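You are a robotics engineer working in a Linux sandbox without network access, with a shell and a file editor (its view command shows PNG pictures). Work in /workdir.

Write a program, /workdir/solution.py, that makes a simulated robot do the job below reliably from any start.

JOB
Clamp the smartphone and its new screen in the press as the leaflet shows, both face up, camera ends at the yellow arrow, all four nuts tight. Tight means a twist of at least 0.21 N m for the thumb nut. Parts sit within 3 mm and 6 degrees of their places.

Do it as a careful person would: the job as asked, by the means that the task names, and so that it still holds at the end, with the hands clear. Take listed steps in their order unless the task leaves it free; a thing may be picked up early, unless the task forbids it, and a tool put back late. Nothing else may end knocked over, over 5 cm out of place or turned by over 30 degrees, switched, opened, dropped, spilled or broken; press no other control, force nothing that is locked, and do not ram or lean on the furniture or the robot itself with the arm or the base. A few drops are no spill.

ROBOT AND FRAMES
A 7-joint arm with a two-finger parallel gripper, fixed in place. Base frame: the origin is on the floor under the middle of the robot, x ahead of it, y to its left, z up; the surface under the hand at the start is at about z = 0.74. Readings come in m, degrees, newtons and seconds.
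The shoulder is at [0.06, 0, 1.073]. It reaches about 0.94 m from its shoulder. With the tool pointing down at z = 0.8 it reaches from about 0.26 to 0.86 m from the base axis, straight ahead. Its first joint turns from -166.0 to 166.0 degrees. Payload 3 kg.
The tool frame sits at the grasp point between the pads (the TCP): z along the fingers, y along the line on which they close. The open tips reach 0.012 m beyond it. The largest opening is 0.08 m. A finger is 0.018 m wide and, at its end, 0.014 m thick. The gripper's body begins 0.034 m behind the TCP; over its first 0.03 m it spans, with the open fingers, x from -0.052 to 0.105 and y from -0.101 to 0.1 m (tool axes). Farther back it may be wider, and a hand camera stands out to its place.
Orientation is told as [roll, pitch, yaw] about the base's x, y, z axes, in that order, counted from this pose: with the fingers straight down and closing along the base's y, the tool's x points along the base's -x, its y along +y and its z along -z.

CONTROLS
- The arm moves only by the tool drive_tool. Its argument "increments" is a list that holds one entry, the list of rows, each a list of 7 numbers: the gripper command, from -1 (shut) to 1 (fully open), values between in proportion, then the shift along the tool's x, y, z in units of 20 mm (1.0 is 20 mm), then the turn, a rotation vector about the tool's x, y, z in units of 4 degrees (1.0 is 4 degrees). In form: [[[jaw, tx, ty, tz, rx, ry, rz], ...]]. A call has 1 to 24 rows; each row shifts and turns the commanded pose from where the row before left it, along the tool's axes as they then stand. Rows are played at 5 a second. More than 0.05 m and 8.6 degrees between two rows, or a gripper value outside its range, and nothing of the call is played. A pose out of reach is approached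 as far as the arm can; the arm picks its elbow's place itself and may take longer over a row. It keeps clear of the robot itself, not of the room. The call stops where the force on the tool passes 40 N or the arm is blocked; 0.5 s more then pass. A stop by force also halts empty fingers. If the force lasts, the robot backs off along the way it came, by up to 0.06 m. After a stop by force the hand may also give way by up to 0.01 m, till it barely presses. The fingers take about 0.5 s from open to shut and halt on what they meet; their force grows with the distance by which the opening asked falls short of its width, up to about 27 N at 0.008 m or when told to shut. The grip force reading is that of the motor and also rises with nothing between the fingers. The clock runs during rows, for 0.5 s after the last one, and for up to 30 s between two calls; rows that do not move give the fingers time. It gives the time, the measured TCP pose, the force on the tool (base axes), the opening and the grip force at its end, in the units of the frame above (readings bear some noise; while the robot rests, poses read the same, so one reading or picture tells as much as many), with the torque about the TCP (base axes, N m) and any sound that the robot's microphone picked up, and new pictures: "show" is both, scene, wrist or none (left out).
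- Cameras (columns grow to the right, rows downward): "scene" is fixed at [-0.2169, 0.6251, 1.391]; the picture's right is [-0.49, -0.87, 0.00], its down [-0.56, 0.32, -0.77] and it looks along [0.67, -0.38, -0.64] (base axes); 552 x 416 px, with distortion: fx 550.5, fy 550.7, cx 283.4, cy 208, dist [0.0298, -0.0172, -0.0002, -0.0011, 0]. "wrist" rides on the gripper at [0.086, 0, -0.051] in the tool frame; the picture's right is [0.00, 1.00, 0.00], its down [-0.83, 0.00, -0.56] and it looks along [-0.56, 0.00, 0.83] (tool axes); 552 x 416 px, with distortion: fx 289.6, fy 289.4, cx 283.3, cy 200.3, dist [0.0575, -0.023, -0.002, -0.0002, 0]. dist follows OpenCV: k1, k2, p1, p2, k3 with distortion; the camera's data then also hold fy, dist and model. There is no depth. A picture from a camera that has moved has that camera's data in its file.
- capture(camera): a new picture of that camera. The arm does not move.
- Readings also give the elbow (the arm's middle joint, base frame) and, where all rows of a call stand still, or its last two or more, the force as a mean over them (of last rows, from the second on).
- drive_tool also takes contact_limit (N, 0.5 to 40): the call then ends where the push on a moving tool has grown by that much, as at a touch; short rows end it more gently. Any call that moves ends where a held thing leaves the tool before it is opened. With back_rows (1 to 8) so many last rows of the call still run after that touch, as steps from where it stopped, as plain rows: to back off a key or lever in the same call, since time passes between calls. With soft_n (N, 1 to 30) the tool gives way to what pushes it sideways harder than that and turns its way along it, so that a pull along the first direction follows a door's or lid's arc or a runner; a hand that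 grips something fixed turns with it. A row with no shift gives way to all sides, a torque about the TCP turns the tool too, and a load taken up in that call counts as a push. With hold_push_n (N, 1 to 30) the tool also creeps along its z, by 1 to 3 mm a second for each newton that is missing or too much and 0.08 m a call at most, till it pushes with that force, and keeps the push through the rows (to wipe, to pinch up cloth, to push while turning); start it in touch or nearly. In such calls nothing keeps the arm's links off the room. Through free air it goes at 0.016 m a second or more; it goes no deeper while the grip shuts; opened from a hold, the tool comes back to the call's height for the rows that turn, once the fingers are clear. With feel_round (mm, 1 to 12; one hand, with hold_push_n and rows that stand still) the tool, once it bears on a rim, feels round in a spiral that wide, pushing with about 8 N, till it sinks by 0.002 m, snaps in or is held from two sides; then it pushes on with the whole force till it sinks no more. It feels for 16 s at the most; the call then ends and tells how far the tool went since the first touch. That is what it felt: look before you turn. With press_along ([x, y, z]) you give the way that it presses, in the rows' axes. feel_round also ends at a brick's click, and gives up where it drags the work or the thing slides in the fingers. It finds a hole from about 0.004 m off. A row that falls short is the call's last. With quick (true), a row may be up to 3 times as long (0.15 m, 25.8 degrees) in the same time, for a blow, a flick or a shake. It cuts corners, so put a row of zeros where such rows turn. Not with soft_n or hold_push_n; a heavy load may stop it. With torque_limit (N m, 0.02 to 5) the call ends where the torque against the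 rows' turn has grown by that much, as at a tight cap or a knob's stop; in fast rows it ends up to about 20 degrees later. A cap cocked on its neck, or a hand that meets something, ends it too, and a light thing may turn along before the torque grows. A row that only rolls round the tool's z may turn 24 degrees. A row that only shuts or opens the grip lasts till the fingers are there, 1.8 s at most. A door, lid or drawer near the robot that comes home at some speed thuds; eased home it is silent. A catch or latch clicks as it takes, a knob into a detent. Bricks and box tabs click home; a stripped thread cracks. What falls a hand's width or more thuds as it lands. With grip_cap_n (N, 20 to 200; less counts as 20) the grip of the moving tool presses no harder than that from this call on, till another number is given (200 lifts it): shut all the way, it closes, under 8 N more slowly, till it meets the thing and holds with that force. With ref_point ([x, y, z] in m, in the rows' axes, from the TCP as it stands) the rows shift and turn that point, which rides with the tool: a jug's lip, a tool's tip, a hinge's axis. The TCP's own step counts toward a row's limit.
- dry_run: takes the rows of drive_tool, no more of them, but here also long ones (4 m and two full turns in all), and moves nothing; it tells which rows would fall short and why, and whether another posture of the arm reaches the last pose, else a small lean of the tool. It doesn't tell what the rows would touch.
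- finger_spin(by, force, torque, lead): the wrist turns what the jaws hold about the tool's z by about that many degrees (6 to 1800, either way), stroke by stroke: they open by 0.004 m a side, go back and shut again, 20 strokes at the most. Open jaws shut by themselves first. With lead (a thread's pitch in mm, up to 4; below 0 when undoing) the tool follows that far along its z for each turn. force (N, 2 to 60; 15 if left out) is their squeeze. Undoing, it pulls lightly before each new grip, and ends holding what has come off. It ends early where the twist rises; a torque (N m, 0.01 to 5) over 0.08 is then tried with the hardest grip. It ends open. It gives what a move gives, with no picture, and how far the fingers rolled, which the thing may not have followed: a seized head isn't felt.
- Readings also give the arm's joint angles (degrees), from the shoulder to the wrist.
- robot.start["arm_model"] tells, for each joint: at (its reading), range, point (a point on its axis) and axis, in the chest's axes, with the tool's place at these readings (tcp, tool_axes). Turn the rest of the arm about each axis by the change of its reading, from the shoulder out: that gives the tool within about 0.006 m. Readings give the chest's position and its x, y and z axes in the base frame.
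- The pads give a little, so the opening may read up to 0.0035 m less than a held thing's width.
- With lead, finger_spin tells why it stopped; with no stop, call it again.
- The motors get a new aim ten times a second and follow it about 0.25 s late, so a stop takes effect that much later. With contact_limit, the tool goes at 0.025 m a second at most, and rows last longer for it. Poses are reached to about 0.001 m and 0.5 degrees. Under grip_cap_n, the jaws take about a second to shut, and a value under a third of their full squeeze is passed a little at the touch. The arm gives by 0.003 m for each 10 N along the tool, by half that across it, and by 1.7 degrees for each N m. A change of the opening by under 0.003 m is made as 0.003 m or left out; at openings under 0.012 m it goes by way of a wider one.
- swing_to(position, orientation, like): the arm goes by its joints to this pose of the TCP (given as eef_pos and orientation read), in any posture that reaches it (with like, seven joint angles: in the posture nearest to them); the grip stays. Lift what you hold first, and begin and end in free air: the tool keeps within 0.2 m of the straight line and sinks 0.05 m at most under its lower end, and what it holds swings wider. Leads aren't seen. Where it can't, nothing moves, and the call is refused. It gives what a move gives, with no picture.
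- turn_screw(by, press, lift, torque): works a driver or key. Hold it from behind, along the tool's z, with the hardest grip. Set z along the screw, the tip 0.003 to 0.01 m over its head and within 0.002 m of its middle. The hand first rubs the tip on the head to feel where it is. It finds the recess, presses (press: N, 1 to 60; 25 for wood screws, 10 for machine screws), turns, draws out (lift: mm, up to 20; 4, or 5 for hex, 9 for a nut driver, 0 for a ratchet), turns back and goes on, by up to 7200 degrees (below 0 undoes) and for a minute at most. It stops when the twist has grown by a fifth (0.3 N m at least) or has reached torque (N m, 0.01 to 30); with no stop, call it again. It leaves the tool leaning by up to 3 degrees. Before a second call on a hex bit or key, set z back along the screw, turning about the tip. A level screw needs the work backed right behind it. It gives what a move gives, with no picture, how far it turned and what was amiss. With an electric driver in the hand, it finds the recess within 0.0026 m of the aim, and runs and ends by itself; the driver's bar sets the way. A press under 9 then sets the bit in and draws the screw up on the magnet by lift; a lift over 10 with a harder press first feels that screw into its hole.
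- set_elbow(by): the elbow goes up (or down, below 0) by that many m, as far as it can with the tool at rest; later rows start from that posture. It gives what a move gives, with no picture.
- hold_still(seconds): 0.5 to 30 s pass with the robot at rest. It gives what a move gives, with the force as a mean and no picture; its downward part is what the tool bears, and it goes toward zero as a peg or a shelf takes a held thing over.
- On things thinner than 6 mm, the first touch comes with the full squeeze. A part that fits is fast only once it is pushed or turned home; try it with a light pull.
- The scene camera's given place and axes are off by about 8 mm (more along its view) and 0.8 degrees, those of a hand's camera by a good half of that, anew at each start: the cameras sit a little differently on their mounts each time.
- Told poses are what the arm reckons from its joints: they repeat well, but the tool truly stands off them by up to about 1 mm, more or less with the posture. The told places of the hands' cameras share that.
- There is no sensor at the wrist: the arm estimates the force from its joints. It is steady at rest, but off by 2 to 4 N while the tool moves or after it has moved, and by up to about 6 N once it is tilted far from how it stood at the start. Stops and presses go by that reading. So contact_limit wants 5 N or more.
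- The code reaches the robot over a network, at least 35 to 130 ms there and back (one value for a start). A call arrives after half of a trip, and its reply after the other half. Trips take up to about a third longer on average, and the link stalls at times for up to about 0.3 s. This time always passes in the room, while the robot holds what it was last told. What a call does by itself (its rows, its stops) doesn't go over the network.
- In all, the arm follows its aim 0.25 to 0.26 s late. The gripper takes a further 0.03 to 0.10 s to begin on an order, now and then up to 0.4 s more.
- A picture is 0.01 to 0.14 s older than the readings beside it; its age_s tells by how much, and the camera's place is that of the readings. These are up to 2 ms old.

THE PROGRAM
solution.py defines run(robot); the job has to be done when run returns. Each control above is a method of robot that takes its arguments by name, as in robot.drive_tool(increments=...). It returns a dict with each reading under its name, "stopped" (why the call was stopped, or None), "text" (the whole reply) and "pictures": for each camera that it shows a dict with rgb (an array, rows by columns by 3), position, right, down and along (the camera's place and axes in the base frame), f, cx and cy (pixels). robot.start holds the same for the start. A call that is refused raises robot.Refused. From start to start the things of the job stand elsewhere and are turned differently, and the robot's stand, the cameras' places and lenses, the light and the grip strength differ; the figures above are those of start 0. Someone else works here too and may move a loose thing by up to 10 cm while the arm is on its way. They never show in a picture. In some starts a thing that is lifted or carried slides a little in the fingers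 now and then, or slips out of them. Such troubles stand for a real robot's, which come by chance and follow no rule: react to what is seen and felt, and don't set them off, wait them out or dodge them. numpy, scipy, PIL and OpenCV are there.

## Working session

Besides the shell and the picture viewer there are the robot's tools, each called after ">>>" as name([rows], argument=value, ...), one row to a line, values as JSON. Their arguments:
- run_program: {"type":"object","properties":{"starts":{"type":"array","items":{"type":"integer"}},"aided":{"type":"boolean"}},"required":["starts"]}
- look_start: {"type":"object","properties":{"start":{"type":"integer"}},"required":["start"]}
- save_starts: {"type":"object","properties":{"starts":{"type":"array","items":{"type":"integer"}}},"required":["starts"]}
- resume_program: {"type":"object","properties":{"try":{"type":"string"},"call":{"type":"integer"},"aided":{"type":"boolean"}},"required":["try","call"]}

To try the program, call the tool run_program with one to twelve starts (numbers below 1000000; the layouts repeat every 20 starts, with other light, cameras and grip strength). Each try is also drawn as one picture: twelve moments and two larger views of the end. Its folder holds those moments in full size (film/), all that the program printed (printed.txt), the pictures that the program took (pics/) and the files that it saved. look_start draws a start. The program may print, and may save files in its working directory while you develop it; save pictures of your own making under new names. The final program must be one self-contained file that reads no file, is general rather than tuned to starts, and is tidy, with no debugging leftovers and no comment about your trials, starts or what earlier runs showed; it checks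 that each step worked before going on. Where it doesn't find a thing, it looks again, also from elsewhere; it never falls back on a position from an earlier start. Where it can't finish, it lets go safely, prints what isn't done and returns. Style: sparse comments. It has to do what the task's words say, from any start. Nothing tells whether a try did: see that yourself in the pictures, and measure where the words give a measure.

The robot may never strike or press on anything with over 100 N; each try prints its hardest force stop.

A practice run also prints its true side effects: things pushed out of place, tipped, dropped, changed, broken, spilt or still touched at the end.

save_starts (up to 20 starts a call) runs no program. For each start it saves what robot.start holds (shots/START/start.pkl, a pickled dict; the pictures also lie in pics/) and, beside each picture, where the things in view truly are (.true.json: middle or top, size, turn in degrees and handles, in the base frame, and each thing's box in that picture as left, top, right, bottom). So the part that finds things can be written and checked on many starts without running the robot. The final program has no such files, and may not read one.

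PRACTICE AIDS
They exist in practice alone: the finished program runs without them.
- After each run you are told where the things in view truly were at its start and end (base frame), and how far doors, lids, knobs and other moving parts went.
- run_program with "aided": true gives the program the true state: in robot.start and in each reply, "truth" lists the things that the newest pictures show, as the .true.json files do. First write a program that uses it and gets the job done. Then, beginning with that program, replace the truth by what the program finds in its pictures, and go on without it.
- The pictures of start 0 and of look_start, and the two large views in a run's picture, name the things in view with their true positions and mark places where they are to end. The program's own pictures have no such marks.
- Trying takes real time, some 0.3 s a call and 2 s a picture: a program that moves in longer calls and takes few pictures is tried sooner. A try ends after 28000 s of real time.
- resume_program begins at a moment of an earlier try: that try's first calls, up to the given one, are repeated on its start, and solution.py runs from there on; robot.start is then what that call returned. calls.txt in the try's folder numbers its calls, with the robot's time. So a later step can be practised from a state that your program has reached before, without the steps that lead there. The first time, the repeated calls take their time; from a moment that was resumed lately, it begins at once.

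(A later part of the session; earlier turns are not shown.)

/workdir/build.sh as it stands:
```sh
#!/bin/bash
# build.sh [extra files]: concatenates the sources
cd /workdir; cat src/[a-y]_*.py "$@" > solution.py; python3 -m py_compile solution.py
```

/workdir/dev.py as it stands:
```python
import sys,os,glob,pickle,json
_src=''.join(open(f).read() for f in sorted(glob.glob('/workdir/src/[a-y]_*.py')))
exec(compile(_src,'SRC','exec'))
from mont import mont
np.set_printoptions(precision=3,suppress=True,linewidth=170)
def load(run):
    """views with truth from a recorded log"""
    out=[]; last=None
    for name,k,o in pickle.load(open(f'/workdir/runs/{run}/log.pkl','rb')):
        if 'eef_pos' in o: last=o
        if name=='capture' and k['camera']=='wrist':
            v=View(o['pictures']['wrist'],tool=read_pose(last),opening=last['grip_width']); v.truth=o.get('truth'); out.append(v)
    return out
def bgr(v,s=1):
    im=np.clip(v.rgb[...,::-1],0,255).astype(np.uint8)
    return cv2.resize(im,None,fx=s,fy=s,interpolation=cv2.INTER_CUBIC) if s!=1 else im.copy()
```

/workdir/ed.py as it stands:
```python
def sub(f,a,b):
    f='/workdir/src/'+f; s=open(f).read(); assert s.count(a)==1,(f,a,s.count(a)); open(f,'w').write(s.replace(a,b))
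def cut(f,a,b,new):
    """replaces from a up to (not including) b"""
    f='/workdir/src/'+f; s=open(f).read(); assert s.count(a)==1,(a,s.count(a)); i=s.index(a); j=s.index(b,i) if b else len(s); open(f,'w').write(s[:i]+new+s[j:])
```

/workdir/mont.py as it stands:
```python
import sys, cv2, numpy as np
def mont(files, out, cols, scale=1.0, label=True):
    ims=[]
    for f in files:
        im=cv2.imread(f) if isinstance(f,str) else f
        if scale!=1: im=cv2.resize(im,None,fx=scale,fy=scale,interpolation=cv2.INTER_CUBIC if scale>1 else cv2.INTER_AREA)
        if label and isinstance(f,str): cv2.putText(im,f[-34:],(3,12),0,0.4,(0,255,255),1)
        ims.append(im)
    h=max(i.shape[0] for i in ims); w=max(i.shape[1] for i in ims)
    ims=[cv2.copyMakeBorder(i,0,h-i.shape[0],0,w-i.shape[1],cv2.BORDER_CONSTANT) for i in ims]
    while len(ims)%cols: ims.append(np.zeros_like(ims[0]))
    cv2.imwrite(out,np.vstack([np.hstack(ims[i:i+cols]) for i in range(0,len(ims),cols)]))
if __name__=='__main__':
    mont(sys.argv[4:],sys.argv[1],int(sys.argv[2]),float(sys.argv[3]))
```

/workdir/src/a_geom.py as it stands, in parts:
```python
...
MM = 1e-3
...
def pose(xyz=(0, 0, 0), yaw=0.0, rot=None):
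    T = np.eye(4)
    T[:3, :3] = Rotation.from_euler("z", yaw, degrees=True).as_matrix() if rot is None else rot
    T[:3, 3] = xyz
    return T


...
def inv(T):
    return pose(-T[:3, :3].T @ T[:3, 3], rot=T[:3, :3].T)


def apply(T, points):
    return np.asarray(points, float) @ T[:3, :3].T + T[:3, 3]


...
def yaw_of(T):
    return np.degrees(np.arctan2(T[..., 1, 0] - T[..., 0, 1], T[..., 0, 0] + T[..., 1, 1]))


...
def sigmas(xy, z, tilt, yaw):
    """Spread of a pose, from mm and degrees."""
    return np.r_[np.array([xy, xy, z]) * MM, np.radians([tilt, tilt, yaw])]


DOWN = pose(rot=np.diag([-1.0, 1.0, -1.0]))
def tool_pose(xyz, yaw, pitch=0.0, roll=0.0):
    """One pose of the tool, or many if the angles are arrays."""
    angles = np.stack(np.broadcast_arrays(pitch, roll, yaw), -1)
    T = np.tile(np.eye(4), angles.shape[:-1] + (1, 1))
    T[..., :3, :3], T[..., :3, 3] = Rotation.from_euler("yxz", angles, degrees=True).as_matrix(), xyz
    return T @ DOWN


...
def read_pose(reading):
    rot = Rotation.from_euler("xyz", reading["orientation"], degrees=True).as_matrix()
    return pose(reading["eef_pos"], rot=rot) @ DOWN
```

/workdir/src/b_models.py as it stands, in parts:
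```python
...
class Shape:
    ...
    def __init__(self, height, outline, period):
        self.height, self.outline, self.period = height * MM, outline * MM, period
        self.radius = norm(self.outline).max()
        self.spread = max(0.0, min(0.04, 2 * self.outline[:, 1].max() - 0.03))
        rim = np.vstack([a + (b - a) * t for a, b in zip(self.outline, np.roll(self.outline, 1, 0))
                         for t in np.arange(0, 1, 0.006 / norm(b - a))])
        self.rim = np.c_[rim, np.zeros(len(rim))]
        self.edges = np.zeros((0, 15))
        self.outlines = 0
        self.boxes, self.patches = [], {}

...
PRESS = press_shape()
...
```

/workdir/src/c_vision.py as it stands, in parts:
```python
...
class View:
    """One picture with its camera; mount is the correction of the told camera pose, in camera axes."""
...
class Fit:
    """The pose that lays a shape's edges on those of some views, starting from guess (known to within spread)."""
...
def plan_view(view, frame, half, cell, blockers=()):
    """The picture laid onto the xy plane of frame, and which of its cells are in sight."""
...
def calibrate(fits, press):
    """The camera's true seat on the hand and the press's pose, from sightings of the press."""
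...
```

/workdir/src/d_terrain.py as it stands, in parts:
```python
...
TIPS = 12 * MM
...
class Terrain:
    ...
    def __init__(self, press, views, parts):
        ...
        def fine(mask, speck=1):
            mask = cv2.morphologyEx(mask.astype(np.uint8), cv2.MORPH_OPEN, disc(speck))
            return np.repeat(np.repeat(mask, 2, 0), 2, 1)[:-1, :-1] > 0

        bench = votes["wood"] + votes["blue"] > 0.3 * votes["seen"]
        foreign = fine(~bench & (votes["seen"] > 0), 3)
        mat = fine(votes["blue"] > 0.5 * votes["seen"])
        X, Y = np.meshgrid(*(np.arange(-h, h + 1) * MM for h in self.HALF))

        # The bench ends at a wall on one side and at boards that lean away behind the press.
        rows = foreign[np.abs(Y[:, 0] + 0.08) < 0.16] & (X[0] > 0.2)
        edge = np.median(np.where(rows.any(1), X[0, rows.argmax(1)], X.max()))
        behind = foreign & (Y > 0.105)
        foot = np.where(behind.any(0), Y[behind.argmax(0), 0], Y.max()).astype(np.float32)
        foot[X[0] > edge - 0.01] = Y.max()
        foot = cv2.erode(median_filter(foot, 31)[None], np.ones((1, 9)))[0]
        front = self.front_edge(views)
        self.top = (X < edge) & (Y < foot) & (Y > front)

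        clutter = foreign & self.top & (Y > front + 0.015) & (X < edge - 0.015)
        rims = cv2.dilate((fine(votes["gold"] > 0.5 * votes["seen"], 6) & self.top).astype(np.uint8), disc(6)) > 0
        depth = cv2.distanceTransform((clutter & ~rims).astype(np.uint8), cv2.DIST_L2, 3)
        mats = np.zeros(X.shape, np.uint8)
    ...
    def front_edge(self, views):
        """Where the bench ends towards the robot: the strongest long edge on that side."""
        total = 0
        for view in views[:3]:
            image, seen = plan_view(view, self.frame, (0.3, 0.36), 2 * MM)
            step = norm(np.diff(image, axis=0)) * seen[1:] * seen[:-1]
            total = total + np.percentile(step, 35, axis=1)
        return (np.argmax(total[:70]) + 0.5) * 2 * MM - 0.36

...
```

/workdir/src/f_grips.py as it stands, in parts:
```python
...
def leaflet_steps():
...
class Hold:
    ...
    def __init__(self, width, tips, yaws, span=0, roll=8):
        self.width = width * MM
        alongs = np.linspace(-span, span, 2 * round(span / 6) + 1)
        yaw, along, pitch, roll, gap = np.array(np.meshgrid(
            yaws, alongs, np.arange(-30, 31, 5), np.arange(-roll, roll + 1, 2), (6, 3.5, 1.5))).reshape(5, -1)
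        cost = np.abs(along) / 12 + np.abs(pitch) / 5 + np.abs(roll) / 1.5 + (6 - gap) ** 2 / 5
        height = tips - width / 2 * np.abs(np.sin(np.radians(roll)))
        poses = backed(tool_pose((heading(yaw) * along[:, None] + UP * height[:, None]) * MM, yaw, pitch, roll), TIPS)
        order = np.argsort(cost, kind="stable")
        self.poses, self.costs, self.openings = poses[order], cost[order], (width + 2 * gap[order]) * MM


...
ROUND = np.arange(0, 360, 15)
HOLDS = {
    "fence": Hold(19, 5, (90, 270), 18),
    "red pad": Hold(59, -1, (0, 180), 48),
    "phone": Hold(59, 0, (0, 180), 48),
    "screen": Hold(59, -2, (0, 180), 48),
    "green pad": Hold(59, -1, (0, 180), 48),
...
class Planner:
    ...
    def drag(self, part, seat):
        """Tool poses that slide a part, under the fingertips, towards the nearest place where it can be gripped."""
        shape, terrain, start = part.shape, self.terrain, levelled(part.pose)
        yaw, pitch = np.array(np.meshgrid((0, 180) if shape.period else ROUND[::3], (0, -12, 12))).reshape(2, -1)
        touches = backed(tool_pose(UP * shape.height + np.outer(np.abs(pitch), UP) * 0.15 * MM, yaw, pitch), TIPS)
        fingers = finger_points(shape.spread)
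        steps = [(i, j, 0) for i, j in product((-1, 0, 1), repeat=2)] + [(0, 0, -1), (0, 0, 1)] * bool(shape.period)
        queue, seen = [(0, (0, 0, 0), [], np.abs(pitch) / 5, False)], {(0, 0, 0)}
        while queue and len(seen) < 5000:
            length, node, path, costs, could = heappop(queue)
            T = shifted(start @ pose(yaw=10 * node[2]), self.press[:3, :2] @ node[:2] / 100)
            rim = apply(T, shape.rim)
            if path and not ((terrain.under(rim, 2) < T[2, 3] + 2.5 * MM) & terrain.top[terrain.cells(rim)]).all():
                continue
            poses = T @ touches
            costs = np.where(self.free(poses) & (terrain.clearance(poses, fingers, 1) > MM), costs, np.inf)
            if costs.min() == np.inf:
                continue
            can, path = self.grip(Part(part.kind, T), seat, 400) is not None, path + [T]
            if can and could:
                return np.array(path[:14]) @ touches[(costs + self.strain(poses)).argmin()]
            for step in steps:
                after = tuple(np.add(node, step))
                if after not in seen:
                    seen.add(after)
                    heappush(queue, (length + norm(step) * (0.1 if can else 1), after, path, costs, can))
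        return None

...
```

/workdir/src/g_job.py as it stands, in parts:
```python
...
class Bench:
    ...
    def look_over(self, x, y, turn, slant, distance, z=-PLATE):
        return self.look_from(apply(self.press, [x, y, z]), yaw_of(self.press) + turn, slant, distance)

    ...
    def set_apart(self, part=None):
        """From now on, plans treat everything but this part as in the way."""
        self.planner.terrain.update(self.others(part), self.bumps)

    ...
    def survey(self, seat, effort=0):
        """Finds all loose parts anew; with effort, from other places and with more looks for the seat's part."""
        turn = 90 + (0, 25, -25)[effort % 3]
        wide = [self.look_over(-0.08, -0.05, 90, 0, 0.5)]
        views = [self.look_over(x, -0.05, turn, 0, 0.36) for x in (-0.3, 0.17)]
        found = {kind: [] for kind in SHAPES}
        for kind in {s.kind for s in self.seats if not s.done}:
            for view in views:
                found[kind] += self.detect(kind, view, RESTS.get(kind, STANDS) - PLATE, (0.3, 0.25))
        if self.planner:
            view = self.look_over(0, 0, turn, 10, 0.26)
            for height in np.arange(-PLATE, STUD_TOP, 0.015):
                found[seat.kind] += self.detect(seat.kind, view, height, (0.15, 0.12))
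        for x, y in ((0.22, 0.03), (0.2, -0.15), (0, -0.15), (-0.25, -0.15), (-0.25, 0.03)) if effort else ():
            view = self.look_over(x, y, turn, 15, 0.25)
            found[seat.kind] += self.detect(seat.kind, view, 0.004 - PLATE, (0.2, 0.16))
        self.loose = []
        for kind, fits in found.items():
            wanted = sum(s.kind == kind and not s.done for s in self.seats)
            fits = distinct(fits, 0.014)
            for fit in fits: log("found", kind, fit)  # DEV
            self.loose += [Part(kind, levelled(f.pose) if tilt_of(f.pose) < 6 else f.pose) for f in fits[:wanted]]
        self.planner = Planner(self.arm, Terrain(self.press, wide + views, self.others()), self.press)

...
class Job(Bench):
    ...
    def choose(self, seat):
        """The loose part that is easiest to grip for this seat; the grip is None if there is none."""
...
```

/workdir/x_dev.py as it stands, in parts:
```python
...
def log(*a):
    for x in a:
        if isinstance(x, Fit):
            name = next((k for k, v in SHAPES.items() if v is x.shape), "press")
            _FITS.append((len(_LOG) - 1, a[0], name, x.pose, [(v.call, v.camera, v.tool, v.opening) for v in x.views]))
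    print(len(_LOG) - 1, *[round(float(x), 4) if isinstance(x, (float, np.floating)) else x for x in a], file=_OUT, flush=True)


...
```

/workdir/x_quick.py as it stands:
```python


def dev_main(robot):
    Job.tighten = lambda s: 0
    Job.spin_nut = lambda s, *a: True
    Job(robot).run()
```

>>> run_program(starts=[55,42,45,46,48,49], aided=true)

```text
start 55: the program ran to its end; ended at 567 s after 401 calls; force stops 0; side effects: none; picture: runs/020_start55/film.png
truly, at the start (base frame, m): end fence middle [0.169, 0.566, 0.75], turned 128.0 degrees; end fence middle [0.383, 0.258, 0.75], turned 35.0 degrees; red silicone pad middle [0.417, 0.574, 0.753], turned -46.0 degrees; open smartphone middle [0.353, 0.512, 0.754], turned -46.0 degrees; new screen middle [0.289, 0.451, 0.752], turned -46.0 degrees; green foam pad middle [0.761, 0.286, 0.753], turned -42.0 degrees; pressure block middle [0.702, 0.22, 0.755], turned -42.0 degrees; clamp bar middle [0.657, 0.429, 0.745], turned -128.0 degrees; clamp bar middle [0.481, 0.2, 0.745], turned 112.0 degrees; washer middle [0.186, 0.439, 0.752], turned -46.0 degrees; washer middle [0.215, 0.409, 0.752], turned -46.0 degrees; washer middle [0.244, 0.379, 0.752], turned -46.0 degrees; washer middle [0.274, 0.349, 0.752], turned -46.0 degrees; thumb nut middle [0.633, 0.153, 0.751], turned 59.0 degrees; thumb nut middle [0.757, 0.101, 0.747], turned -45.0 degrees; thumb nut middle [0.639, 0.043, 0.751], turned 117.0 degrees
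truly, at the end (base frame, m): end fence middle [0.505, 0.437, 0.766], turned 135.0 degrees; end fence middle [0.599, 0.343, 0.766], turned -44.0 degrees; red silicone pad middle [0.552, 0.391, 0.758], turned -45.0 degrees; open smartphone middle [0.552, 0.391, 0.763], turned -45.0 degrees; new screen middle [0.552, 0.39, 0.768], turned -45.0 degrees; green foam pad middle [0.552, 0.39, 0.771], turned -45.0 degrees; pressure block middle [0.552, 0.39, 0.777], turned -45.0 degrees; clamp bar middle [0.581, 0.364, 0.786], turned 135.0 degrees; clamp bar middle [0.526, 0.418, 0.786], turned 134.0 degrees; washer middle [0.562, 0.452, 0.792], turned -77.0 degrees; washer middle [0.491, 0.382, 0.792], turned -76.0 degrees; washer middle [0.615, 0.399, 0.792], turned -76.0 degrees; thumb nut middle [0.491, 0.382, 0.806], turned 90.0 degrees; thumb nut middle [0.544, 0.328, 0.806], turned -16.0 degrees; thumb nut middle [0.615, 0.399, 0.806], turned 147.0 degrees; thumb nut middle [0.561, 0.453, 0.806], turned 144.0 degrees
Done: the press is assembled, and the nuts take 0 N m.
troubles: []
calls 402 real 520 robot 567.0

start 42: the program ran to its end; ended at 527 s after 384 calls; force stops 0; side effects: none; picture: runs/020_start42/film.png
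truly, at the start (base frame, m): end fence middle [0.095, 0.623, 0.75], turned -60.0 degrees; end fence middle [0.345, 0.349, 0.75], turned 75.0 degrees; red silicone pad middle [0.341, 0.649, 0.753], turned -46.0 degrees; open smartphone middle [0.277, 0.587, 0.754], turned -46.0 degrees; new screen middle [0.213, 0.525, 0.752], turned -46.0 degrees; green foam pad middle [0.664, 0.265, 0.753], turned -46.0 degrees; pressure block middle [0.6, 0.204, 0.755], turned -46.0 degrees; clamp bar middle [0.305, 0.269, 0.745], turned 67.0 degrees; clamp bar middle [0.562, 0.426, 0.745], turned -141.0 degrees; washer middle [0.111, 0.513, 0.752], turned -46.0 degrees; washer middle [0.14, 0.482, 0.752], turned -46.0 degrees; washer middle [0.169, 0.452, 0.752], turned -46.0 degrees; washer middle [0.198, 0.422, 0.752], turned -46.0 degrees; thumb nut middle [0.476, 0.267, 0.747], turned -31.0 degrees; thumb nut middle [0.479, 0.128, 0.751], turned -68.0 degrees; thumb nut middle [0.395, 0.226, 0.747], turned 148.0 degrees
truly, at the end (base frame, m): end fence middle [0.494, 0.378, 0.766], turned -45.0 degrees; end fence middle [0.399, 0.473, 0.766], turned 135.0 degrees; red silicone pad middle [0.446, 0.425, 0.758], turned -45.0 degrees; open smartphone middle [0.447, 0.426, 0.763], turned -45.0 degrees; new screen middle [0.447, 0.425, 0.768], turned -45.0 degrees; green foam pad middle [0.447, 0.425, 0.771], turned -45.0 degrees; pressure block middle [0.447, 0.425, 0.777], turned -45.0 degrees; clamp bar middle [0.421, 0.452, 0.786], turned -45.0 degrees; clamp bar middle [0.474, 0.399, 0.786], turned 135.0 degrees; washer middle [0.384, 0.417, 0.792], turned -76.0 degrees; washer middle [0.455, 0.488, 0.792], turned -76.0 degrees; washer middle [0.438, 0.364, 0.792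], turned -76.0 degrees; washer middle [0.51, 0.434, 0.792], turned -76.0 degrees; thumb nut middle [0.455, 0.488, 0.806], turned -1.0 degrees; thumb nut middle [0.384, 0.417, 0.806], turned -37.0 degrees; thumb nut middle [0.509, 0.434, 0.806], turned 147.0 degrees
Done: the press is assembled, and the nuts take 0 N m.
troubles: [['333', "the nut isn't where it was"]]
calls 385 real 487 robot 527.1

start 45: the program ran to its end; ended at 516 s after 371 calls; force stops 0; side effects: none; picture: runs/020_start45/film.png
truly, at the start (base frame, m): end fence middle [0.253, 0.386, 0.75], turned 135.0 degrees; end fence middle [0.375, 0.207, 0.75], turned 146.0 degrees; red silicone pad middle [0.322, 0.615, 0.753], turned -45.0 degrees; open smartphone middle [0.259, 0.552, 0.754], turned -45.0 degrees; new screen middle [0.197, 0.489, 0.752], turned -45.0 degrees; green foam pad middle [0.66, 0.306, 0.753], turned -45.0 degrees; pressure block middle [0.597, 0.243, 0.755], turned -45.0 degrees; clamp bar middle [0.293, 0.296, 0.745], turned 45.0 degrees; clamp bar middle [0.362, 0.338, 0.745], turned 15.0 degrees; washer middle [0.094, 0.476, 0.752], turned -45.0 degrees; washer middle [0.124, 0.446, 0.752], turned -45.0 degrees; washer middle [0.153, 0.416, 0.752], turned -45.0 degrees; washer middle [0.183, 0.386, 0.752], turned -45.0 degrees; thumb nut middle [0.554, 0.153, 0.751], turned 71.0 degrees; thumb nut middle [0.576, 0.091, 0.747], turned 88.0 degrees; thumb nut middle [0.445, 0.116, 0.751], turned -13.0 degrees
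truly, at the end (base frame, m): end fence middle [0.4, 0.473, 0.766], turned 135.0 degrees; end fence middle [0.494, 0.379, 0.766], turned -45.0 degrees; red silicone pad middle [0.447, 0.426, 0.758], turned -45.0 degrees; open smartphone middle [0.447, 0.426, 0.763], turned -45.0 degrees; new screen middle [0.447, 0.427, 0.768], turned -45.0 degrees; green foam pad middle [0.448, 0.427, 0.771], turned -45.0 degrees; pressure block middle [0.447, 0.426, 0.777], turned -45.0 degrees; clamp bar middle [0.419, 0.453, 0.786], turned -45.0 degrees; clamp bar middle [0.474, 0.399, 0.786], turned -45.0 degrees; washer middle [0.455, 0.489, 0.792], turned -75.0 degrees; washer middle [0.51, 0.435, 0.792], turned -75.0 degrees; thumb nut middle [0.385, 0.417, 0.806], turned 100.0 degrees; thumb nut middle [0.438, 0.363, 0.806], turned 149.0 degrees; thumb nut middle [0.509, 0.434, 0.806], turned 17.0 degrees; thumb nut middle [0.455, 0.488, 0.806], turned -60.0 degrees; parts mat middle [0.571, 0.217, 0.745], turned -45.0 degrees
Done: the press is assembled, and the nuts take 0 N m.
troubles: [['41', "the fence isn't where it was"]]
calls 372 real 485 robot 516.2

start 46: the program ran to its end; ended at 582 s after 407 calls; force stops 0; side effects: none; picture: runs/020_start46/film.png
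truly, at the start (base frame, m): end fence middle [0.167, 0.616, 0.75], turned -64.0 degrees; end fence middle [0.493, 0.277, 0.75], turned -34.0 degrees; red silicone pad middle [0.442, 0.673, 0.753], turned -46.0 degrees; open smartphone middle [0.378, 0.611, 0.754], turned -46.0 degrees; new screen middle [0.314, 0.55, 0.752], turned -46.0 degrees; green foam pad middle [0.771, 0.333, 0.753], turned -44.0 degrees; pressure block middle [0.709, 0.269, 0.755], turned -44.0 degrees; clamp bar middle [0.363, 0.332, 0.745], turned 51.0 degrees; clamp bar middle [0.439, 0.392, 0.745], turned -138.0 degrees; washer middle [0.211, 0.538, 0.752], turned -46.0 degrees; washer middle [0.24, 0.508, 0.752], turned -46.0 degrees; washer middle [0.269, 0.478, 0.752], turned -46.0 degrees; washer middle [0.298, 0.448, 0.752], turned -46.0 degrees; thumb nut middle [0.611, 0.268, 0.751], turned -130.0 degrees; thumb nut middle [0.717, 0.171, 0.751], turned -111.0 degrees; thumb nut middle [0.542, 0.189, 0.751], turned 106.0 degrees
truly, at the end (base frame, m): end fence middle [0.506, 0.509, 0.766], turned 135.0 degrees; end fence middle [0.6, 0.415, 0.766], turned -45.0 degrees; red silicone pad middle [0.552, 0.461, 0.758], turned -45.0 degrees; open smartphone middle [0.552, 0.461, 0.763], turned -45.0 degrees; new screen middle [0.553, 0.462, 0.768], turned -45.0 degrees; green foam pad middle [0.554, 0.461, 0.771], turned -45.0 degrees; pressure block middle [0.553, 0.461, 0.777], turned -45.0 degrees; clamp bar middle [0.526, 0.488, 0.786], turned -45.0 degrees; clamp bar middle [0.579, 0.435, 0.786], turned 135.0 degrees; washer middle [0.491, 0.452, 0.792], turned -76.0 degrees; washer middle [0.615, 0.47, 0.792], turned -76.0 degrees; washer middle [0.562, 0.523, 0.792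], turned -75.0 degrees; washer middle [0.545, 0.399, 0.792], turned -77.0 degrees; thumb nut middle [0.615, 0.47, 0.806], turned -132.0 degrees; thumb nut middle [0.561, 0.523, 0.806], turned -77.0 degrees; thumb nut middle [0.491, 0.453, 0.806], turned 136.0 degrees
Done: the press is assembled, and the nuts take 0 N m.
troubles: [['70', 'the arm stopped on its way (stopped in row 11: th'], ['210', 'the arm stopped on its way (stopped in row 9: th']]
calls 408 real 528 robot 581.8

start 48: the program ran to its end; ended at 510 s after 368 calls; force stops 0; side effects: none; picture: runs/020_start48/film.png
truly, at the start (base frame, m): end fence middle [0.1, 0.54, 0.75], turned 135.0 degrees; end fence middle [0.449, 0.233, 0.75], turned -34.0 degrees; red silicone pad middle [0.376, 0.601, 0.753], turned -41.0 degrees; open smartphone middle [0.317, 0.535, 0.754], turned -41.0 degrees; new screen middle [0.258, 0.468, 0.752], turned -41.0 degrees; green foam pad middle [0.695, 0.271, 0.753], turned -45.0 degrees; pressure block middle [0.632, 0.208, 0.755], turned -45.0 degrees; clamp bar middle [0.358, 0.308, 0.745], turned 77.0 degrees; clamp bar middle [0.258, 0.262, 0.745], turned -133.0 degrees; washer middle [0.156, 0.448, 0.752], turned -41.0 degrees; washer middle [0.188, 0.42, 0.752], turned -41.0 degrees; washer middle [0.219, 0.393, 0.752], turned -41.0 degrees; washer middle [0.251, 0.365, 0.752], turned -41.0 degrees; thumb nut middle [0.514, 0.193, 0.751], turned -179.0 degrees; thumb nut middle [0.615, 0.054, 0.747], turned -40.0 degrees; thumb nut middle [0.482, 0.141, 0.751], turned 47.0 degrees
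truly, at the end (base frame, m): end fence middle [0.436, 0.438, 0.766], turned 135.0 degrees; end fence middle [0.53, 0.344, 0.766], turned -45.0 degrees; red silicone pad middle [0.482, 0.391, 0.758], turned -45.0 degrees; open smartphone middle [0.482, 0.391, 0.763], turned -45.0 degrees; new screen middle [0.482, 0.391, 0.768], turned -45.0 degrees; green foam pad middle [0.483, 0.391, 0.771], turned -45.0 degrees; pressure block middle [0.483, 0.391, 0.777], turned -45.0 degrees; clamp bar middle [0.509, 0.363, 0.786], turned 135.0 degrees; clamp bar middle [0.455, 0.417, 0.786], turned 135.0 degrees; washer middle [0.419, 0.381, 0.792], turned -72.0 degrees; washer middle [0.491, 0.453, 0.792], turned -71.0 degrees; washer middle [0.544, 0.398, 0.792], turned -71.0 degrees; washer middle [0.474, 0.328, 0.792], turned -72.0 degrees; thumb nut middle [0.544, 0.399, 0.806], turned -150.0 degrees; thumb nut middle [0.491, 0.453, 0.806], turned 21.0 degrees; thumb nut middle [0.42, 0.382, 0.806], turned 77.0 degrees
Done: the press is assembled, and the nuts take 0 N m.
troubles: []
calls 369 real 494 robot 510.3

start 49: the program ran to its end; ended at 322 s after 147 calls; force stops 0; side effects: none; picture: runs/020_start49/film.png
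truly, at the start (base frame, m): end fence middle [0.587, -0.004, 0.75], turned 82.0 degrees; end fence middle [0.557, -0.195, 0.75], turned -67.0 degrees; red silicone pad middle [0.805, 0.127, 0.753], turned -90.0 degrees; open smartphone middle [0.716, 0.128, 0.754], turned -90.0 degrees; new screen middle [0.627, 0.128, 0.752], turned -90.0 degrees; green foam pad middle [0.783, -0.35, 0.753], turned -90.0 degrees; pressure block middle [0.694, -0.35, 0.755], turned -90.0 degrees; clamp bar middle [0.479, 0.004, 0.745], turned 4.0 degrees; clamp bar middle [0.542, -0.09, 0.745], turned 91.0 degrees; washer middle [0.545, 0.192, 0.752], turned -90.0 degrees; washer middle [0.545, 0.15, 0.752], turned -90.0 degrees; washer middle [0.545, 0.108, 0.752], turned -90.0 degrees; washer middle [0.545, 0.066, 0.752], turned -90.0 degrees; thumb nut middle [0.588, -0.333, 0.751], turned 73.0 degrees; thumb nut middle [0.605, -0.384, 0.751], turned -90.0 degrees; thumb nut middle [0.487, -0.305, 0.75], turned 133.0 degrees
truly, at the end (base frame, m): end fence middle [0.717, -0.049, 0.766], turned 90.0 degrees; end fence middle [0.717, -0.182, 0.766], turned -90.0 degrees; red silicone pad middle [0.805, 0.127, 0.753], turned -90.0 degrees; open smartphone middle [0.716, 0.128, 0.754], turned -90.0 degrees; new screen middle [0.627, 0.128, 0.752], turned -90.0 degrees; green foam pad middle [0.783, -0.35, 0.753], turned -90.0 degrees; pressure block middle [0.694, -0.35, 0.755], turned -90.0 degrees; clamp bar middle [0.479, 0.004, 0.745], turned 4.0 degrees; clamp bar middle [0.542, -0.09, 0.745], turned 91.0 degrees; washer middle [0.545, 0.192, 0.752], turned -90.0 degrees; washer middle [0.545, 0.15, 0.752], turned -90.0 degrees; washer middle [0.545, 0.108, 0.752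], turned -90.0 degrees; washer middle [0.545, 0.066, 0.752], turned -90.0 degrees; thumb nut middle [0.588, -0.333, 0.751], turned 73.0 degrees; thumb nut middle [0.605, -0.384, 0.751], turned -90.0 degrees; thumb nut middle [0.487, -0.305, 0.75], turned 133.0 degrees
Not done: red pad, phone, screen, green pad, block, bar, bar, washer, washer, washer, washer, nut, nut, nut, nut, tightening the nuts. Reason: the red pad lies where the hand can't get at it.
troubles: [['65', "the red pad lies where the hand can't get at it"], ['77', "the red pad lies where the hand can't get at it"], ['89', "the red pad lies where the hand can't get at it"], ['101', "the red pad lies where the hand can't get at it"], ['113', "the red pad lies where the hand can't get at it"], ['125', "the red pad lies where the hand can't get at it"], ['137', "the red pad lies where the hand can't get at it"]]
calls 148 real 329 robot 321.9
```

```bash
cd /workdir && grep -v -E "found|cal " runs/020_start49/dev.txt | cut -c1-200 | sed -n 18,32p; for s in 55 42 46; do echo $s; grep -E "slid|TROUBLE|felt|view|again" runs/020_start$s/dev.txt | cut -c1-220; done; grep -A14 "^70 TROUBLE" runs/020_start46/dev.txt | cut -c1-150; cat > t12.py <<'E'
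# truth of a kind around given calls (press frame)
from dev import *
L,F=pickle.load(open(f'runs/{sys.argv[1]}/log.pkl','rb')); P=[f[3] for f in F if f[2]=='press'][3]; last=None
for i,(n,k,o) in enumerate(L):
    if int(sys.argv[3])<=i<=int(sys.argv[4]):
        if 'eef_pos' in o: tcp=(apply(inv(P),o['eef_pos'])*1e3).round()
        if o.get('stopped'): print(i,'tcp',tcp,o['stopped'][:70])
        s=[(*(apply(inv(P),t['centre'])*1e3).round().astype(int).tolist(),round(t['yaw']-yaw_of(P)),t['tilt']) for t in o.get('truth') or [] if sys.argv[2] in t['name']]
        if s and s!=last: print(i,s); last=s
E
python3 t12.py 020_start46 red 62 90; python3 t12.py 020_start46 bar 205 225
```

```text
52 press <[ 717.  -115.   756.1] yaw -90.1 tilt 0.0 sup 0.75 shown 0.28 paint 1.00> [ 0.46  0.28 -0.07 -0.11  0.06  0.48]
58 set 0.0001 [ 0.38 -0.22  0.06  1.92 -1.32 -3.58] False
61 seated <[ 716.8 -186.8  756.9] yaw 89.6 tilt 1.0 sup 0.95 shown 1.00 paint 1.00> [ 0.46  0.5   0.68 15.76  6.8  -4.48]
61 == red pad None
63 look <[804.7 127.  751.4] yaw -90.4 tilt 0.6 sup 0.94 shown 1.00 paint 1.00>
65 look <[804.8 127.1 751.1] yaw -90.5 tilt 0.4 sup 0.94 shown 1.00 paint 1.00>
65 TROUBLE the red pad lies where the hand can't get at it
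73 == red pad None
75 look <[805.  126.9 751. ] yaw -90.5 tilt 0.6 sup 0.96 shown 1.00 paint 1.00>
77 look <[805. 127. 751.] yaw -90.4 tilt 0.4 sup 0.95 shown 1.00 paint 1.00>
77 TROUBLE the red pad lies where the hand can't get at it
85 == red pad None
87 look <[805.  127.1 751.1] yaw -90.4 tilt 0.5 sup 0.94 shown 1.00 paint 1.00>
89 look <[804.9 127.1 751.1] yaw -90.5 tilt 0.4 sup 0.95 shown 1.00 paint 1.00>
89 TROUBLE the red pad lies where the hand can't get at it
55
169 slid <[526.9 417.5 826.1] yaw 135.2 tilt 0.7 sup 0.72 shown 0.82 paint 1.00> [-0.99  0.18  0.42  6.12  0.68  1.7 ]
183 slide [ 46.7  100.92   6.04 -83.3  100.92   6.04]
194 slide [ -83.54  103.44    5.31 -143.54  103.44    5.31]
260 slid <[613.  396.8 824.1] yaw -75.4 tilt 2.3 sup 0.62 shown 0.75 paint 1.00> [  2.05   0.31  -1.27 -26.72  33.77   2.1 ]
281 slid <[560.7 451.3 823.7] yaw -74.9 tilt 1.1 sup 0.70 shown 0.75 paint 1.00> [  0.97  -0.08  -1.27 -10.38  15.83  -0.5 ]
372 felt stopped in row 5: it sank and bears again, or is held from two sides; the commanded pose is now the measured one [-1.55 -0.14  6.52  6.19 -4.02  3.33]
374 set again 0.0065 0.0267
42
70 slid <[449.1 425.2 791.5] yaw -44.4 tilt 1.5 sup 0.65 shown 0.92 paint 1.00> [ 1.52 -0.43 -1.22 -5.4  17.79 -8.07]
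333 TROUBLE the nut isn't where it was
46
70 TROUBLE the arm stopped on its way (stopped in row 11: the held thing left the tool; the commanded pose is now the measured one)
210 TROUBLE the arm stopped on its way (stopped in row 9: the held thing left the tool; the commanded pose is now the measured one)
70 TROUBLE the arm stopped on its way (stopped in row 11: the held thing left the tool; the commanded pose is now the measured one)
80 found red pad <[470.3 543.8 769.7] yaw -46.0 tilt 8.3 sup 0.89 shown 1.00 paint 1.00>
80 found phone <[378.  611.5 749.7] yaw -46.2 tilt 0.7 sup 0.89 shown 1.00 paint 1.00>
80 found screen <[313.6 549.7 750.8] yaw -46.1 tilt 0.2 sup 0.88 shown 1.00 paint 1.00>
80 found green pad <[770.8 332.6 749.9] yaw -44.9 tilt 2.4 sup 0.97 shown 0.85 paint 1.00>
80 found green pad <[758.4 343.6 751.7] yaw -44.4 tilt 3.0 sup 0.75 shown 0.90 paint 0.80>
80 found block <[708.8 269.4 749.2] yaw -44.8 tilt 2.4 sup 0.98 shown 1.00 paint 1.00>
80 found block <[697.8 280.8 748.1] yaw -44.9 tilt 3.6 sup 0.66 shown 1.00 paint 0.80>
80 found bar <[362.1 331.3 740.5] yaw 51.5 tilt 1.0 sup 0.94 shown 1.00 paint 1.00>
80 found bar <[440.8 390.  745.1] yaw 42.2 tilt 1.6 sup 0.92 shown 1.00 paint 1.00>
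80 found washer <[298.3 447.3 750.4] yaw -44.9 tilt 0.2 sup 0.99 shown 1.00 paint 1.00>
80 found washer <[269.1 477.6 750.4] yaw -44.9 tilt 0.2 sup 0.99 shown 1.00 paint 1.00>
80 found washer <[240.  507.8 749.9] yaw -44.9 tilt 0.1 sup 0.97 shown 1.00 paint 1.00>
80 found washer <[210.7 538.  749.4] yaw -44.9 tilt 0.2 sup 0.97 shown 1.00 paint 1.00>
80 found nut <[672.9 127.3 741.7] yaw -44.9 tilt 0.4 sup 0.98 shown 1.00 paint 1.00>
62 [(-227, 71, -2, -1, 0)]
70 tcp [-85.  -1.  51.] stopped in row 11: the held thing left the tool; the commanded pose is
70 [(-118, 1, 16, -1, 10)]
88 [(-118, -1, 16, -1, 11)]
90 [(0, 0, 37, 0, 1)]
205 [(-36, -1, 30, 0, 0), (-31, -130, -10, -93, 0)]
210 tcp [  84. -119.   30.] stopped in row 9: the held thing left the tool; the commanded pose is 
210 [(-36, -1, 30, 0, 0), (17, -125, -10, -108, 0)]
```

```bash
cd /workdir && cat > off.py <<'E'
# offline bench from a run's own pictures
from dev import *
import dev, time
dev.log=lambda *a:None
class FakeArm(Arm):
    def __init__(s): s.shoulder=np.array([.06,0,1.073]); s.aim=tool_pose([.5,.3,1],45); s.opening=.08; s.reply={'joint angles':[0]*7}
class Run:
    def __init__(s,run):
        s.run=run; s.L,s.F=pickle.load(open(f'/workdir/runs/{run}/log.pkl','rb'))
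        s.caps=[i for i,(n,k,o) in enumerate(s.L) if n=='capture']
        f=next(f for f in s.F if f[1]=='found'); s.mount=np.eye(4); s.mount=inv(s.view(f[4][0][0]).told)@f[4][0][1]
        cal=[f for f in s.F if f[1]=='cal']; s.first=cal[-1][0]
        fits=[]
        for f in cal:
            v=s.view(f[4][0][0]); fits.append(Fit(PRESS,cal[-1][3],[v],sigmas(4,5,.6,1),reach=9))
        _,s.press=calibrate([f for f in fits if f.good],cal[-1][3])
    def view(s,i):
        p=dict(s.L[i][2]['pictures']['wrist']); p['rgb']=cv2.imread(f'/workdir/runs/{s.run}/pics/{i:03d}_wrist.png')[...,::-1]
        last=[o for n,k,o in s.L[:i] if 'eef_pos' in o][-1]
        v=View(p,s.mount,read_pose(last),last['grip_width']); v.truth=s.L[i][2].get('truth'); v.call=i; return v
    def bench(s,after=None,done=0,effort=0):
        J=Job.__new__(Job); J.arm=FakeArm(); J.seats=leaflet_steps(); J.press=s.press; J.planner=True if after else None; J.loose=[];J.bumps=[];J.ghosts=[]
        for x in J.seats[:done]: x.done=True
        it=iter(i for i in s.caps if i>(after or s.first)); J.look_over=J.look_from=lambda *a,**k:s.view(next(it))
        J.survey(J.seats[done],effort); return J
def terrain_picture(J,view=None):
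    T=J.planner.terrain
    im=cv2.applyColorMap(np.clip(np.sqrt(T.heights/.25)*255,0,255).astype(np.uint8),cv2.COLORMAP_BONE)[::-1][130:720,100:1100]
    ims=[im]
    if view is not None: ims.append(plan_view(view,T.frame,T.HALF*MM,MM)[0][::-1,:,::-1][130:720,100:1100].astype(np.uint8))
    mont(ims,'/workdir/v/a.png',1,0.75)
def plan_all(J):
    for seat in J.seats:
        if seat.done: continue
        t=time.time()
        try: part,g=J.choose(seat)
        except Trouble as e: print('  ',e); seat.done=True; continue
        at=(apply(inv(J.press),part.pose[:3,3])*1e3).round()
        if not g:
            J.set_apart(part); P=J.planner.drag(part,seat); print('   ',seat.kind,'no grip',at,None if P is None else (apply(inv(J.press),P[-1,:3,3])*1e3).round(),round(time.time()-t,1))
        elif g.cost>2.5 or time.time()-t>2: print('   ',seat.kind,at,f'cost {g.cost:.1f} open {g.opening*1e3:.0f} bite {g.bite*1e3:.1f}',((g.pose@[0,0,TIPS,1])[:3]*1e3).round(),Rotation.from_matrix((g.pose@DOWN)[:3,:3]).as_euler('yxz',True).round(),round(time.time()-t,1))
        J.loose.remove(part); seat.done=True
if __name__=='__main__':
    for run in sys.argv[1:]:
        R=Run(run); J=R.bench(); print(run,len(J.loose)); terrain_picture(J,R.view([i for i in R.caps if i>R.first][0])); plan_all(J)
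E
python3 off.py 020_start49
```

```text
[ WARN:0@0.482] global loadsave.cpp:275 findDecoder imread_('/workdir/runs/020_start49/pics/017_wrist.png'): can't open/read file: check file path/integrity
Traceback (most recent call last):
  File "/workdir/off.py", line 45, in <module>
    R=Run(run); J=R.bench(); print(run,len(J.loose)); terrain_picture(J,R.view([i for i in R.caps if i>R.first][0])); plan_all(J)
  File "/workdir/off.py", line 11, in __init__
    f=next(f for f in s.F if f[1]=='found'); s.mount=np.eye(4); s.mount=inv(s.view(f[4][0][0]).told)@f[4][0][1]
                                                                            ~~~~~~^^^^^^^^^^^^
  File "/workdir/off.py", line 18, in view
    p=dict(s.L[i][2]['pictures']['wrist']); p['rgb']=cv2.imread(f'/workdir/runs/{s.run}/pics/{i:03d}_wrist.png')[...,::-1]
                                                     ~~~~~~~~~~~~~~~~~~~~~~~~~~~~~~~~~~~~~~~~~~~~~~~~~~~~~~~~~~~^^^^^^^^^^
TypeError: 'NoneType' object is not subscriptable
```

View /workdir/v/a.png

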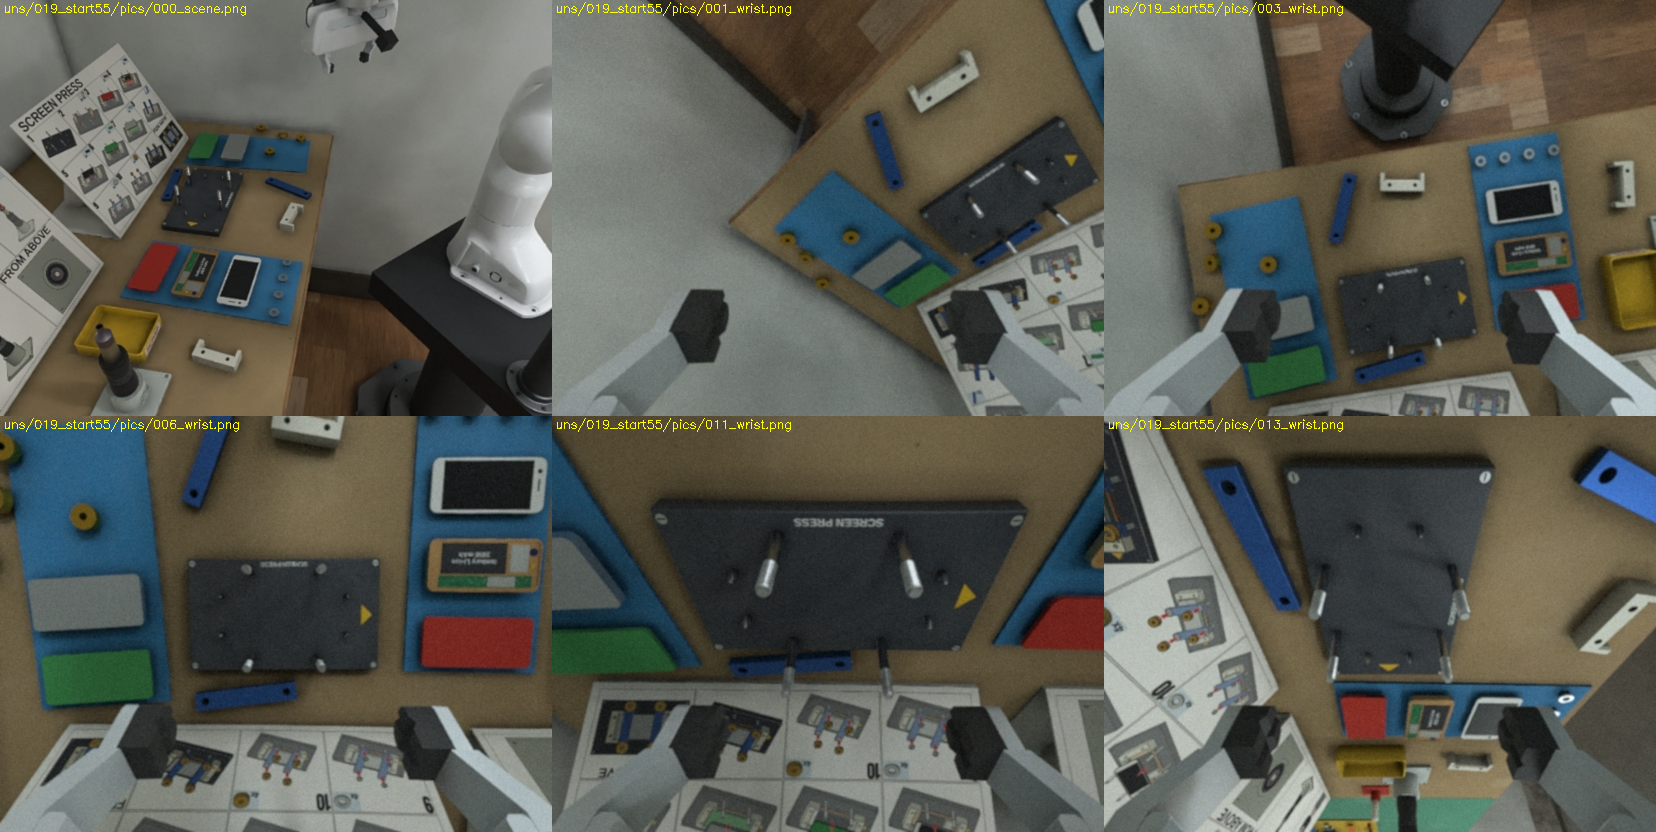

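```bash
cd /workdir && ls runs/020_start49/pics | grep png | head -14 | tr '\n' ' '; python3 - <<'E'
import pickle
L,F=pickle.load(open('runs/020_start49/log.pkl','rb'))
print([i for i,(n,k,o) in enumerate(L) if n=='capture'][:14])
E
ls runs/020_start49/pics | grep -c png; grep -c capture runs/020_start49/calls.txt; head -20 runs/020_start49/calls.txt | tr '\n' ';'
```

```text
000_scene.png 000_wrist.png 001_wrist.png 003_wrist.png 006_wrist.png 008_wrist.png 011_wrist.png 013_wrist.png 016_wrist.png 018_wrist.png 021_wrist.png 023_wrist.png 026_wrist.png 028_wrist.png [1, 3, 5, 7, 9, 11, 13, 15, 17, 19, 21, 23, 28, 30]
64
62
1 0.1 s capture;2 2.9 s drive_tool;3 3.0 s capture;4 5.3 s drive_tool;5 5.4 s capture;6 8.4 s drive_tool;7 8.5 s capture;8 11.6 s drive_tool;9 11.6 s capture;10 15.1 s drive_tool;11 15.2 s capture;12 17.2 s drive_tool;13 17.3 s capture;14 20.7 s drive_tool;15 20.8 s capture;16 23.2 s drive_tool;17 23.2 s capture;18 26.4 s drive_tool;19 26.5 s capture;20 47.3 s drive_tool;
```

```bash
cd /workdir && python3 - <<'E'
s=open('off.py').read()
s=s.replace("cv2.imread(f'/workdir/runs/{s.run}/pics/{i:03d}_wrist.png')","cv2.imread(s.files[s.caps.index(i)])")
s=s.replace("        f=next(f for f in s.F if f[1]=='found')","        s.files=sorted(glob.glob(f'/workdir/runs/{run}/pics/*_wrist.png'),key=lambda f:int(os.path.basename(f).split('_')[0]))[1:]\n        f=next(f for f in s.F if f[1]=='found')")
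open('off.py','w').write(s)
E
python3 off.py 020_start49
```

```text
020_start49 17
    red pad no grip [-242.   88.   -5.] None 0.6
```

View /workdir/v/a.png

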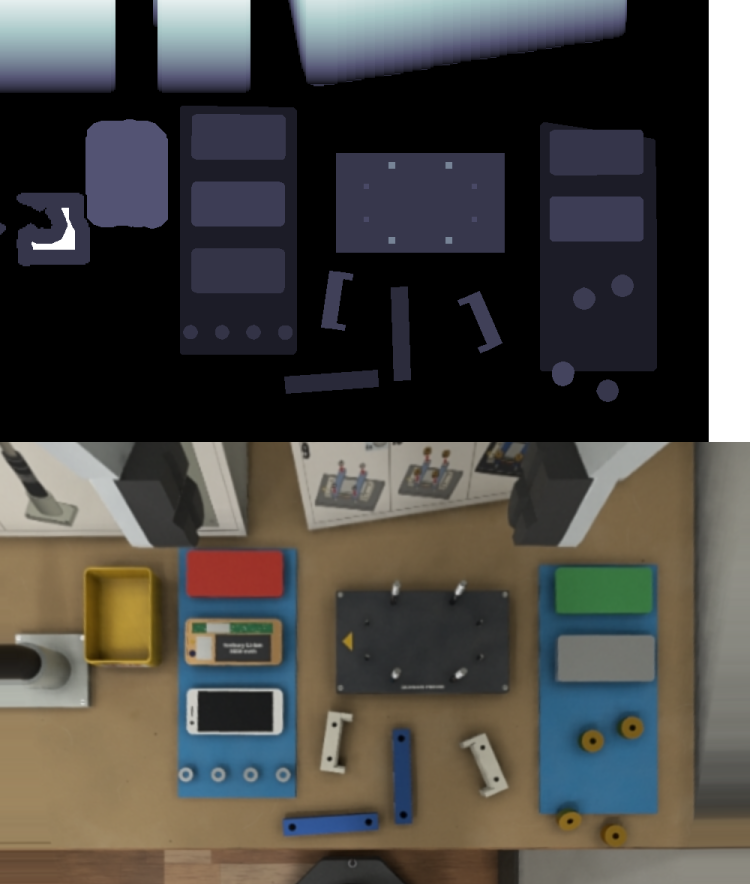

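```bash
cd /workdir && python3 - <<'E'
from ed import *
sub('f_grips.py','np.meshgrid((0, 180) if shape.period else ROUND[::3], (0, -12, 12))','np.meshgrid(np.add(HOLDS[part.kind].yaws, 90), (0, -12, 12))')
sub('f_grips.py','        self.width = width * MM\n','        self.width, self.yaws = width * MM, yaws\n')
sub('b_models.py','max(0.0, min(0.04, 2 * self.outline[:, 1].max() - 0.03))','0.04 if period else 0.0')
cut('d_terrain.py','        behind = foreign & (Y > 0.105)','        foot[X[0] > edge','''        before = np.cumsum(foreign & (Y > 0.105), 0) == 0
        foot = np.where(before & (fine(bench) | (Y < 0.105)), Y, 0).max(0).astype(np.float32)
''')
sub('g_job.py','wide = [self.look_over(-0.08, -0.05, 90, 0, 0.5)]','wide = [self.look_over(x, 0, 90, 0, 0.5) for x in (-0.05, -0.18)]')
sub('d_terrain.py','for view in views[:3]:','for view in views:')
s=open('off.py').read()
s=s.replace("it=iter(i for i in s.caps if i>(after or s.first));","c=[i for i in s.caps if i>(after or s.first)]; it=iter(c[:1]*(int(s.run[:3])<=20)+c);")
open('off.py','w').write(s)
E
python3 off.py 020_start55 020_start42 020_start49
```

```text
020_start55 17
    green pad no grip [221.  75.  -5.] [221.  75.  11.] 0.9
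    bar no grip [ 47. 102. -15.] [-83. 102.   7.] 3.2
    nut [ 317. -129.  -14.] cost 4.1 open 40 bite 10.5 [-0.  0.  3.] [-15.   0.  -0.] 0.2
    nut [350. -59. -16.] cost 5.0 open 40 bite 10.8 [-0. -0.  3.] [-20.   0.  -0.] 0.1
020_start42 17
    red pad no grip [-232.   82.   -5.] [-232.   72.   11.] 0.8
    bar [ 82.  82. -15.] cost 4.7 open 34 bite 8.5 [  0. -48.   1.] [ 0.  0. 90.] 0.1
020_start49 17
    red pad no grip [-242.   88.   -5.] [-242.   88.   11.] 0.8
```

View /workdir/v/a.png

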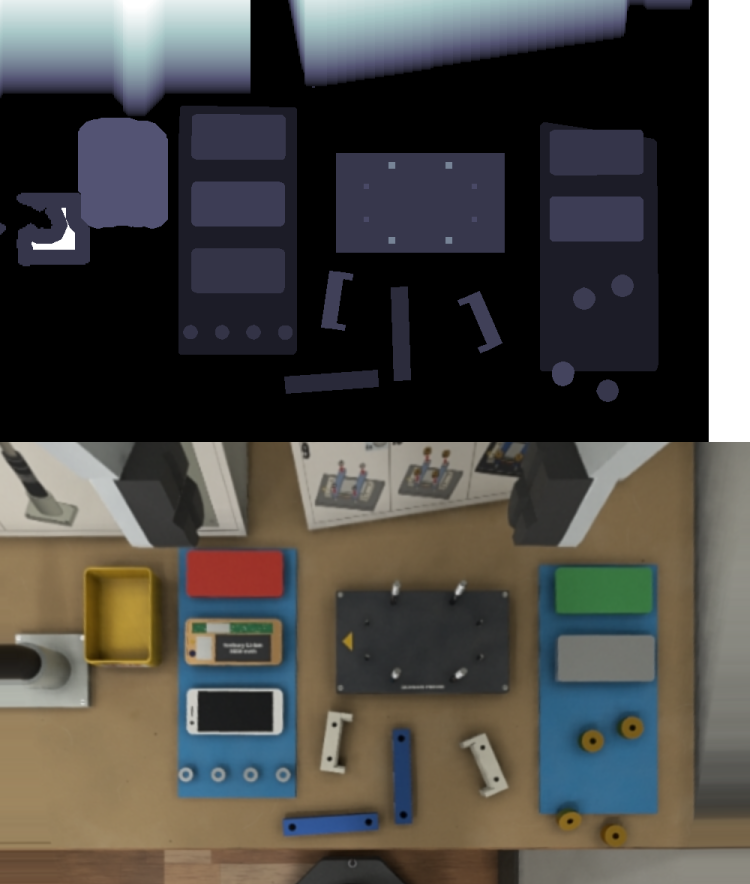

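```bash
cd /workdir && ./build.sh x_dev.py x_quick.py
```

```text
(no output)
```

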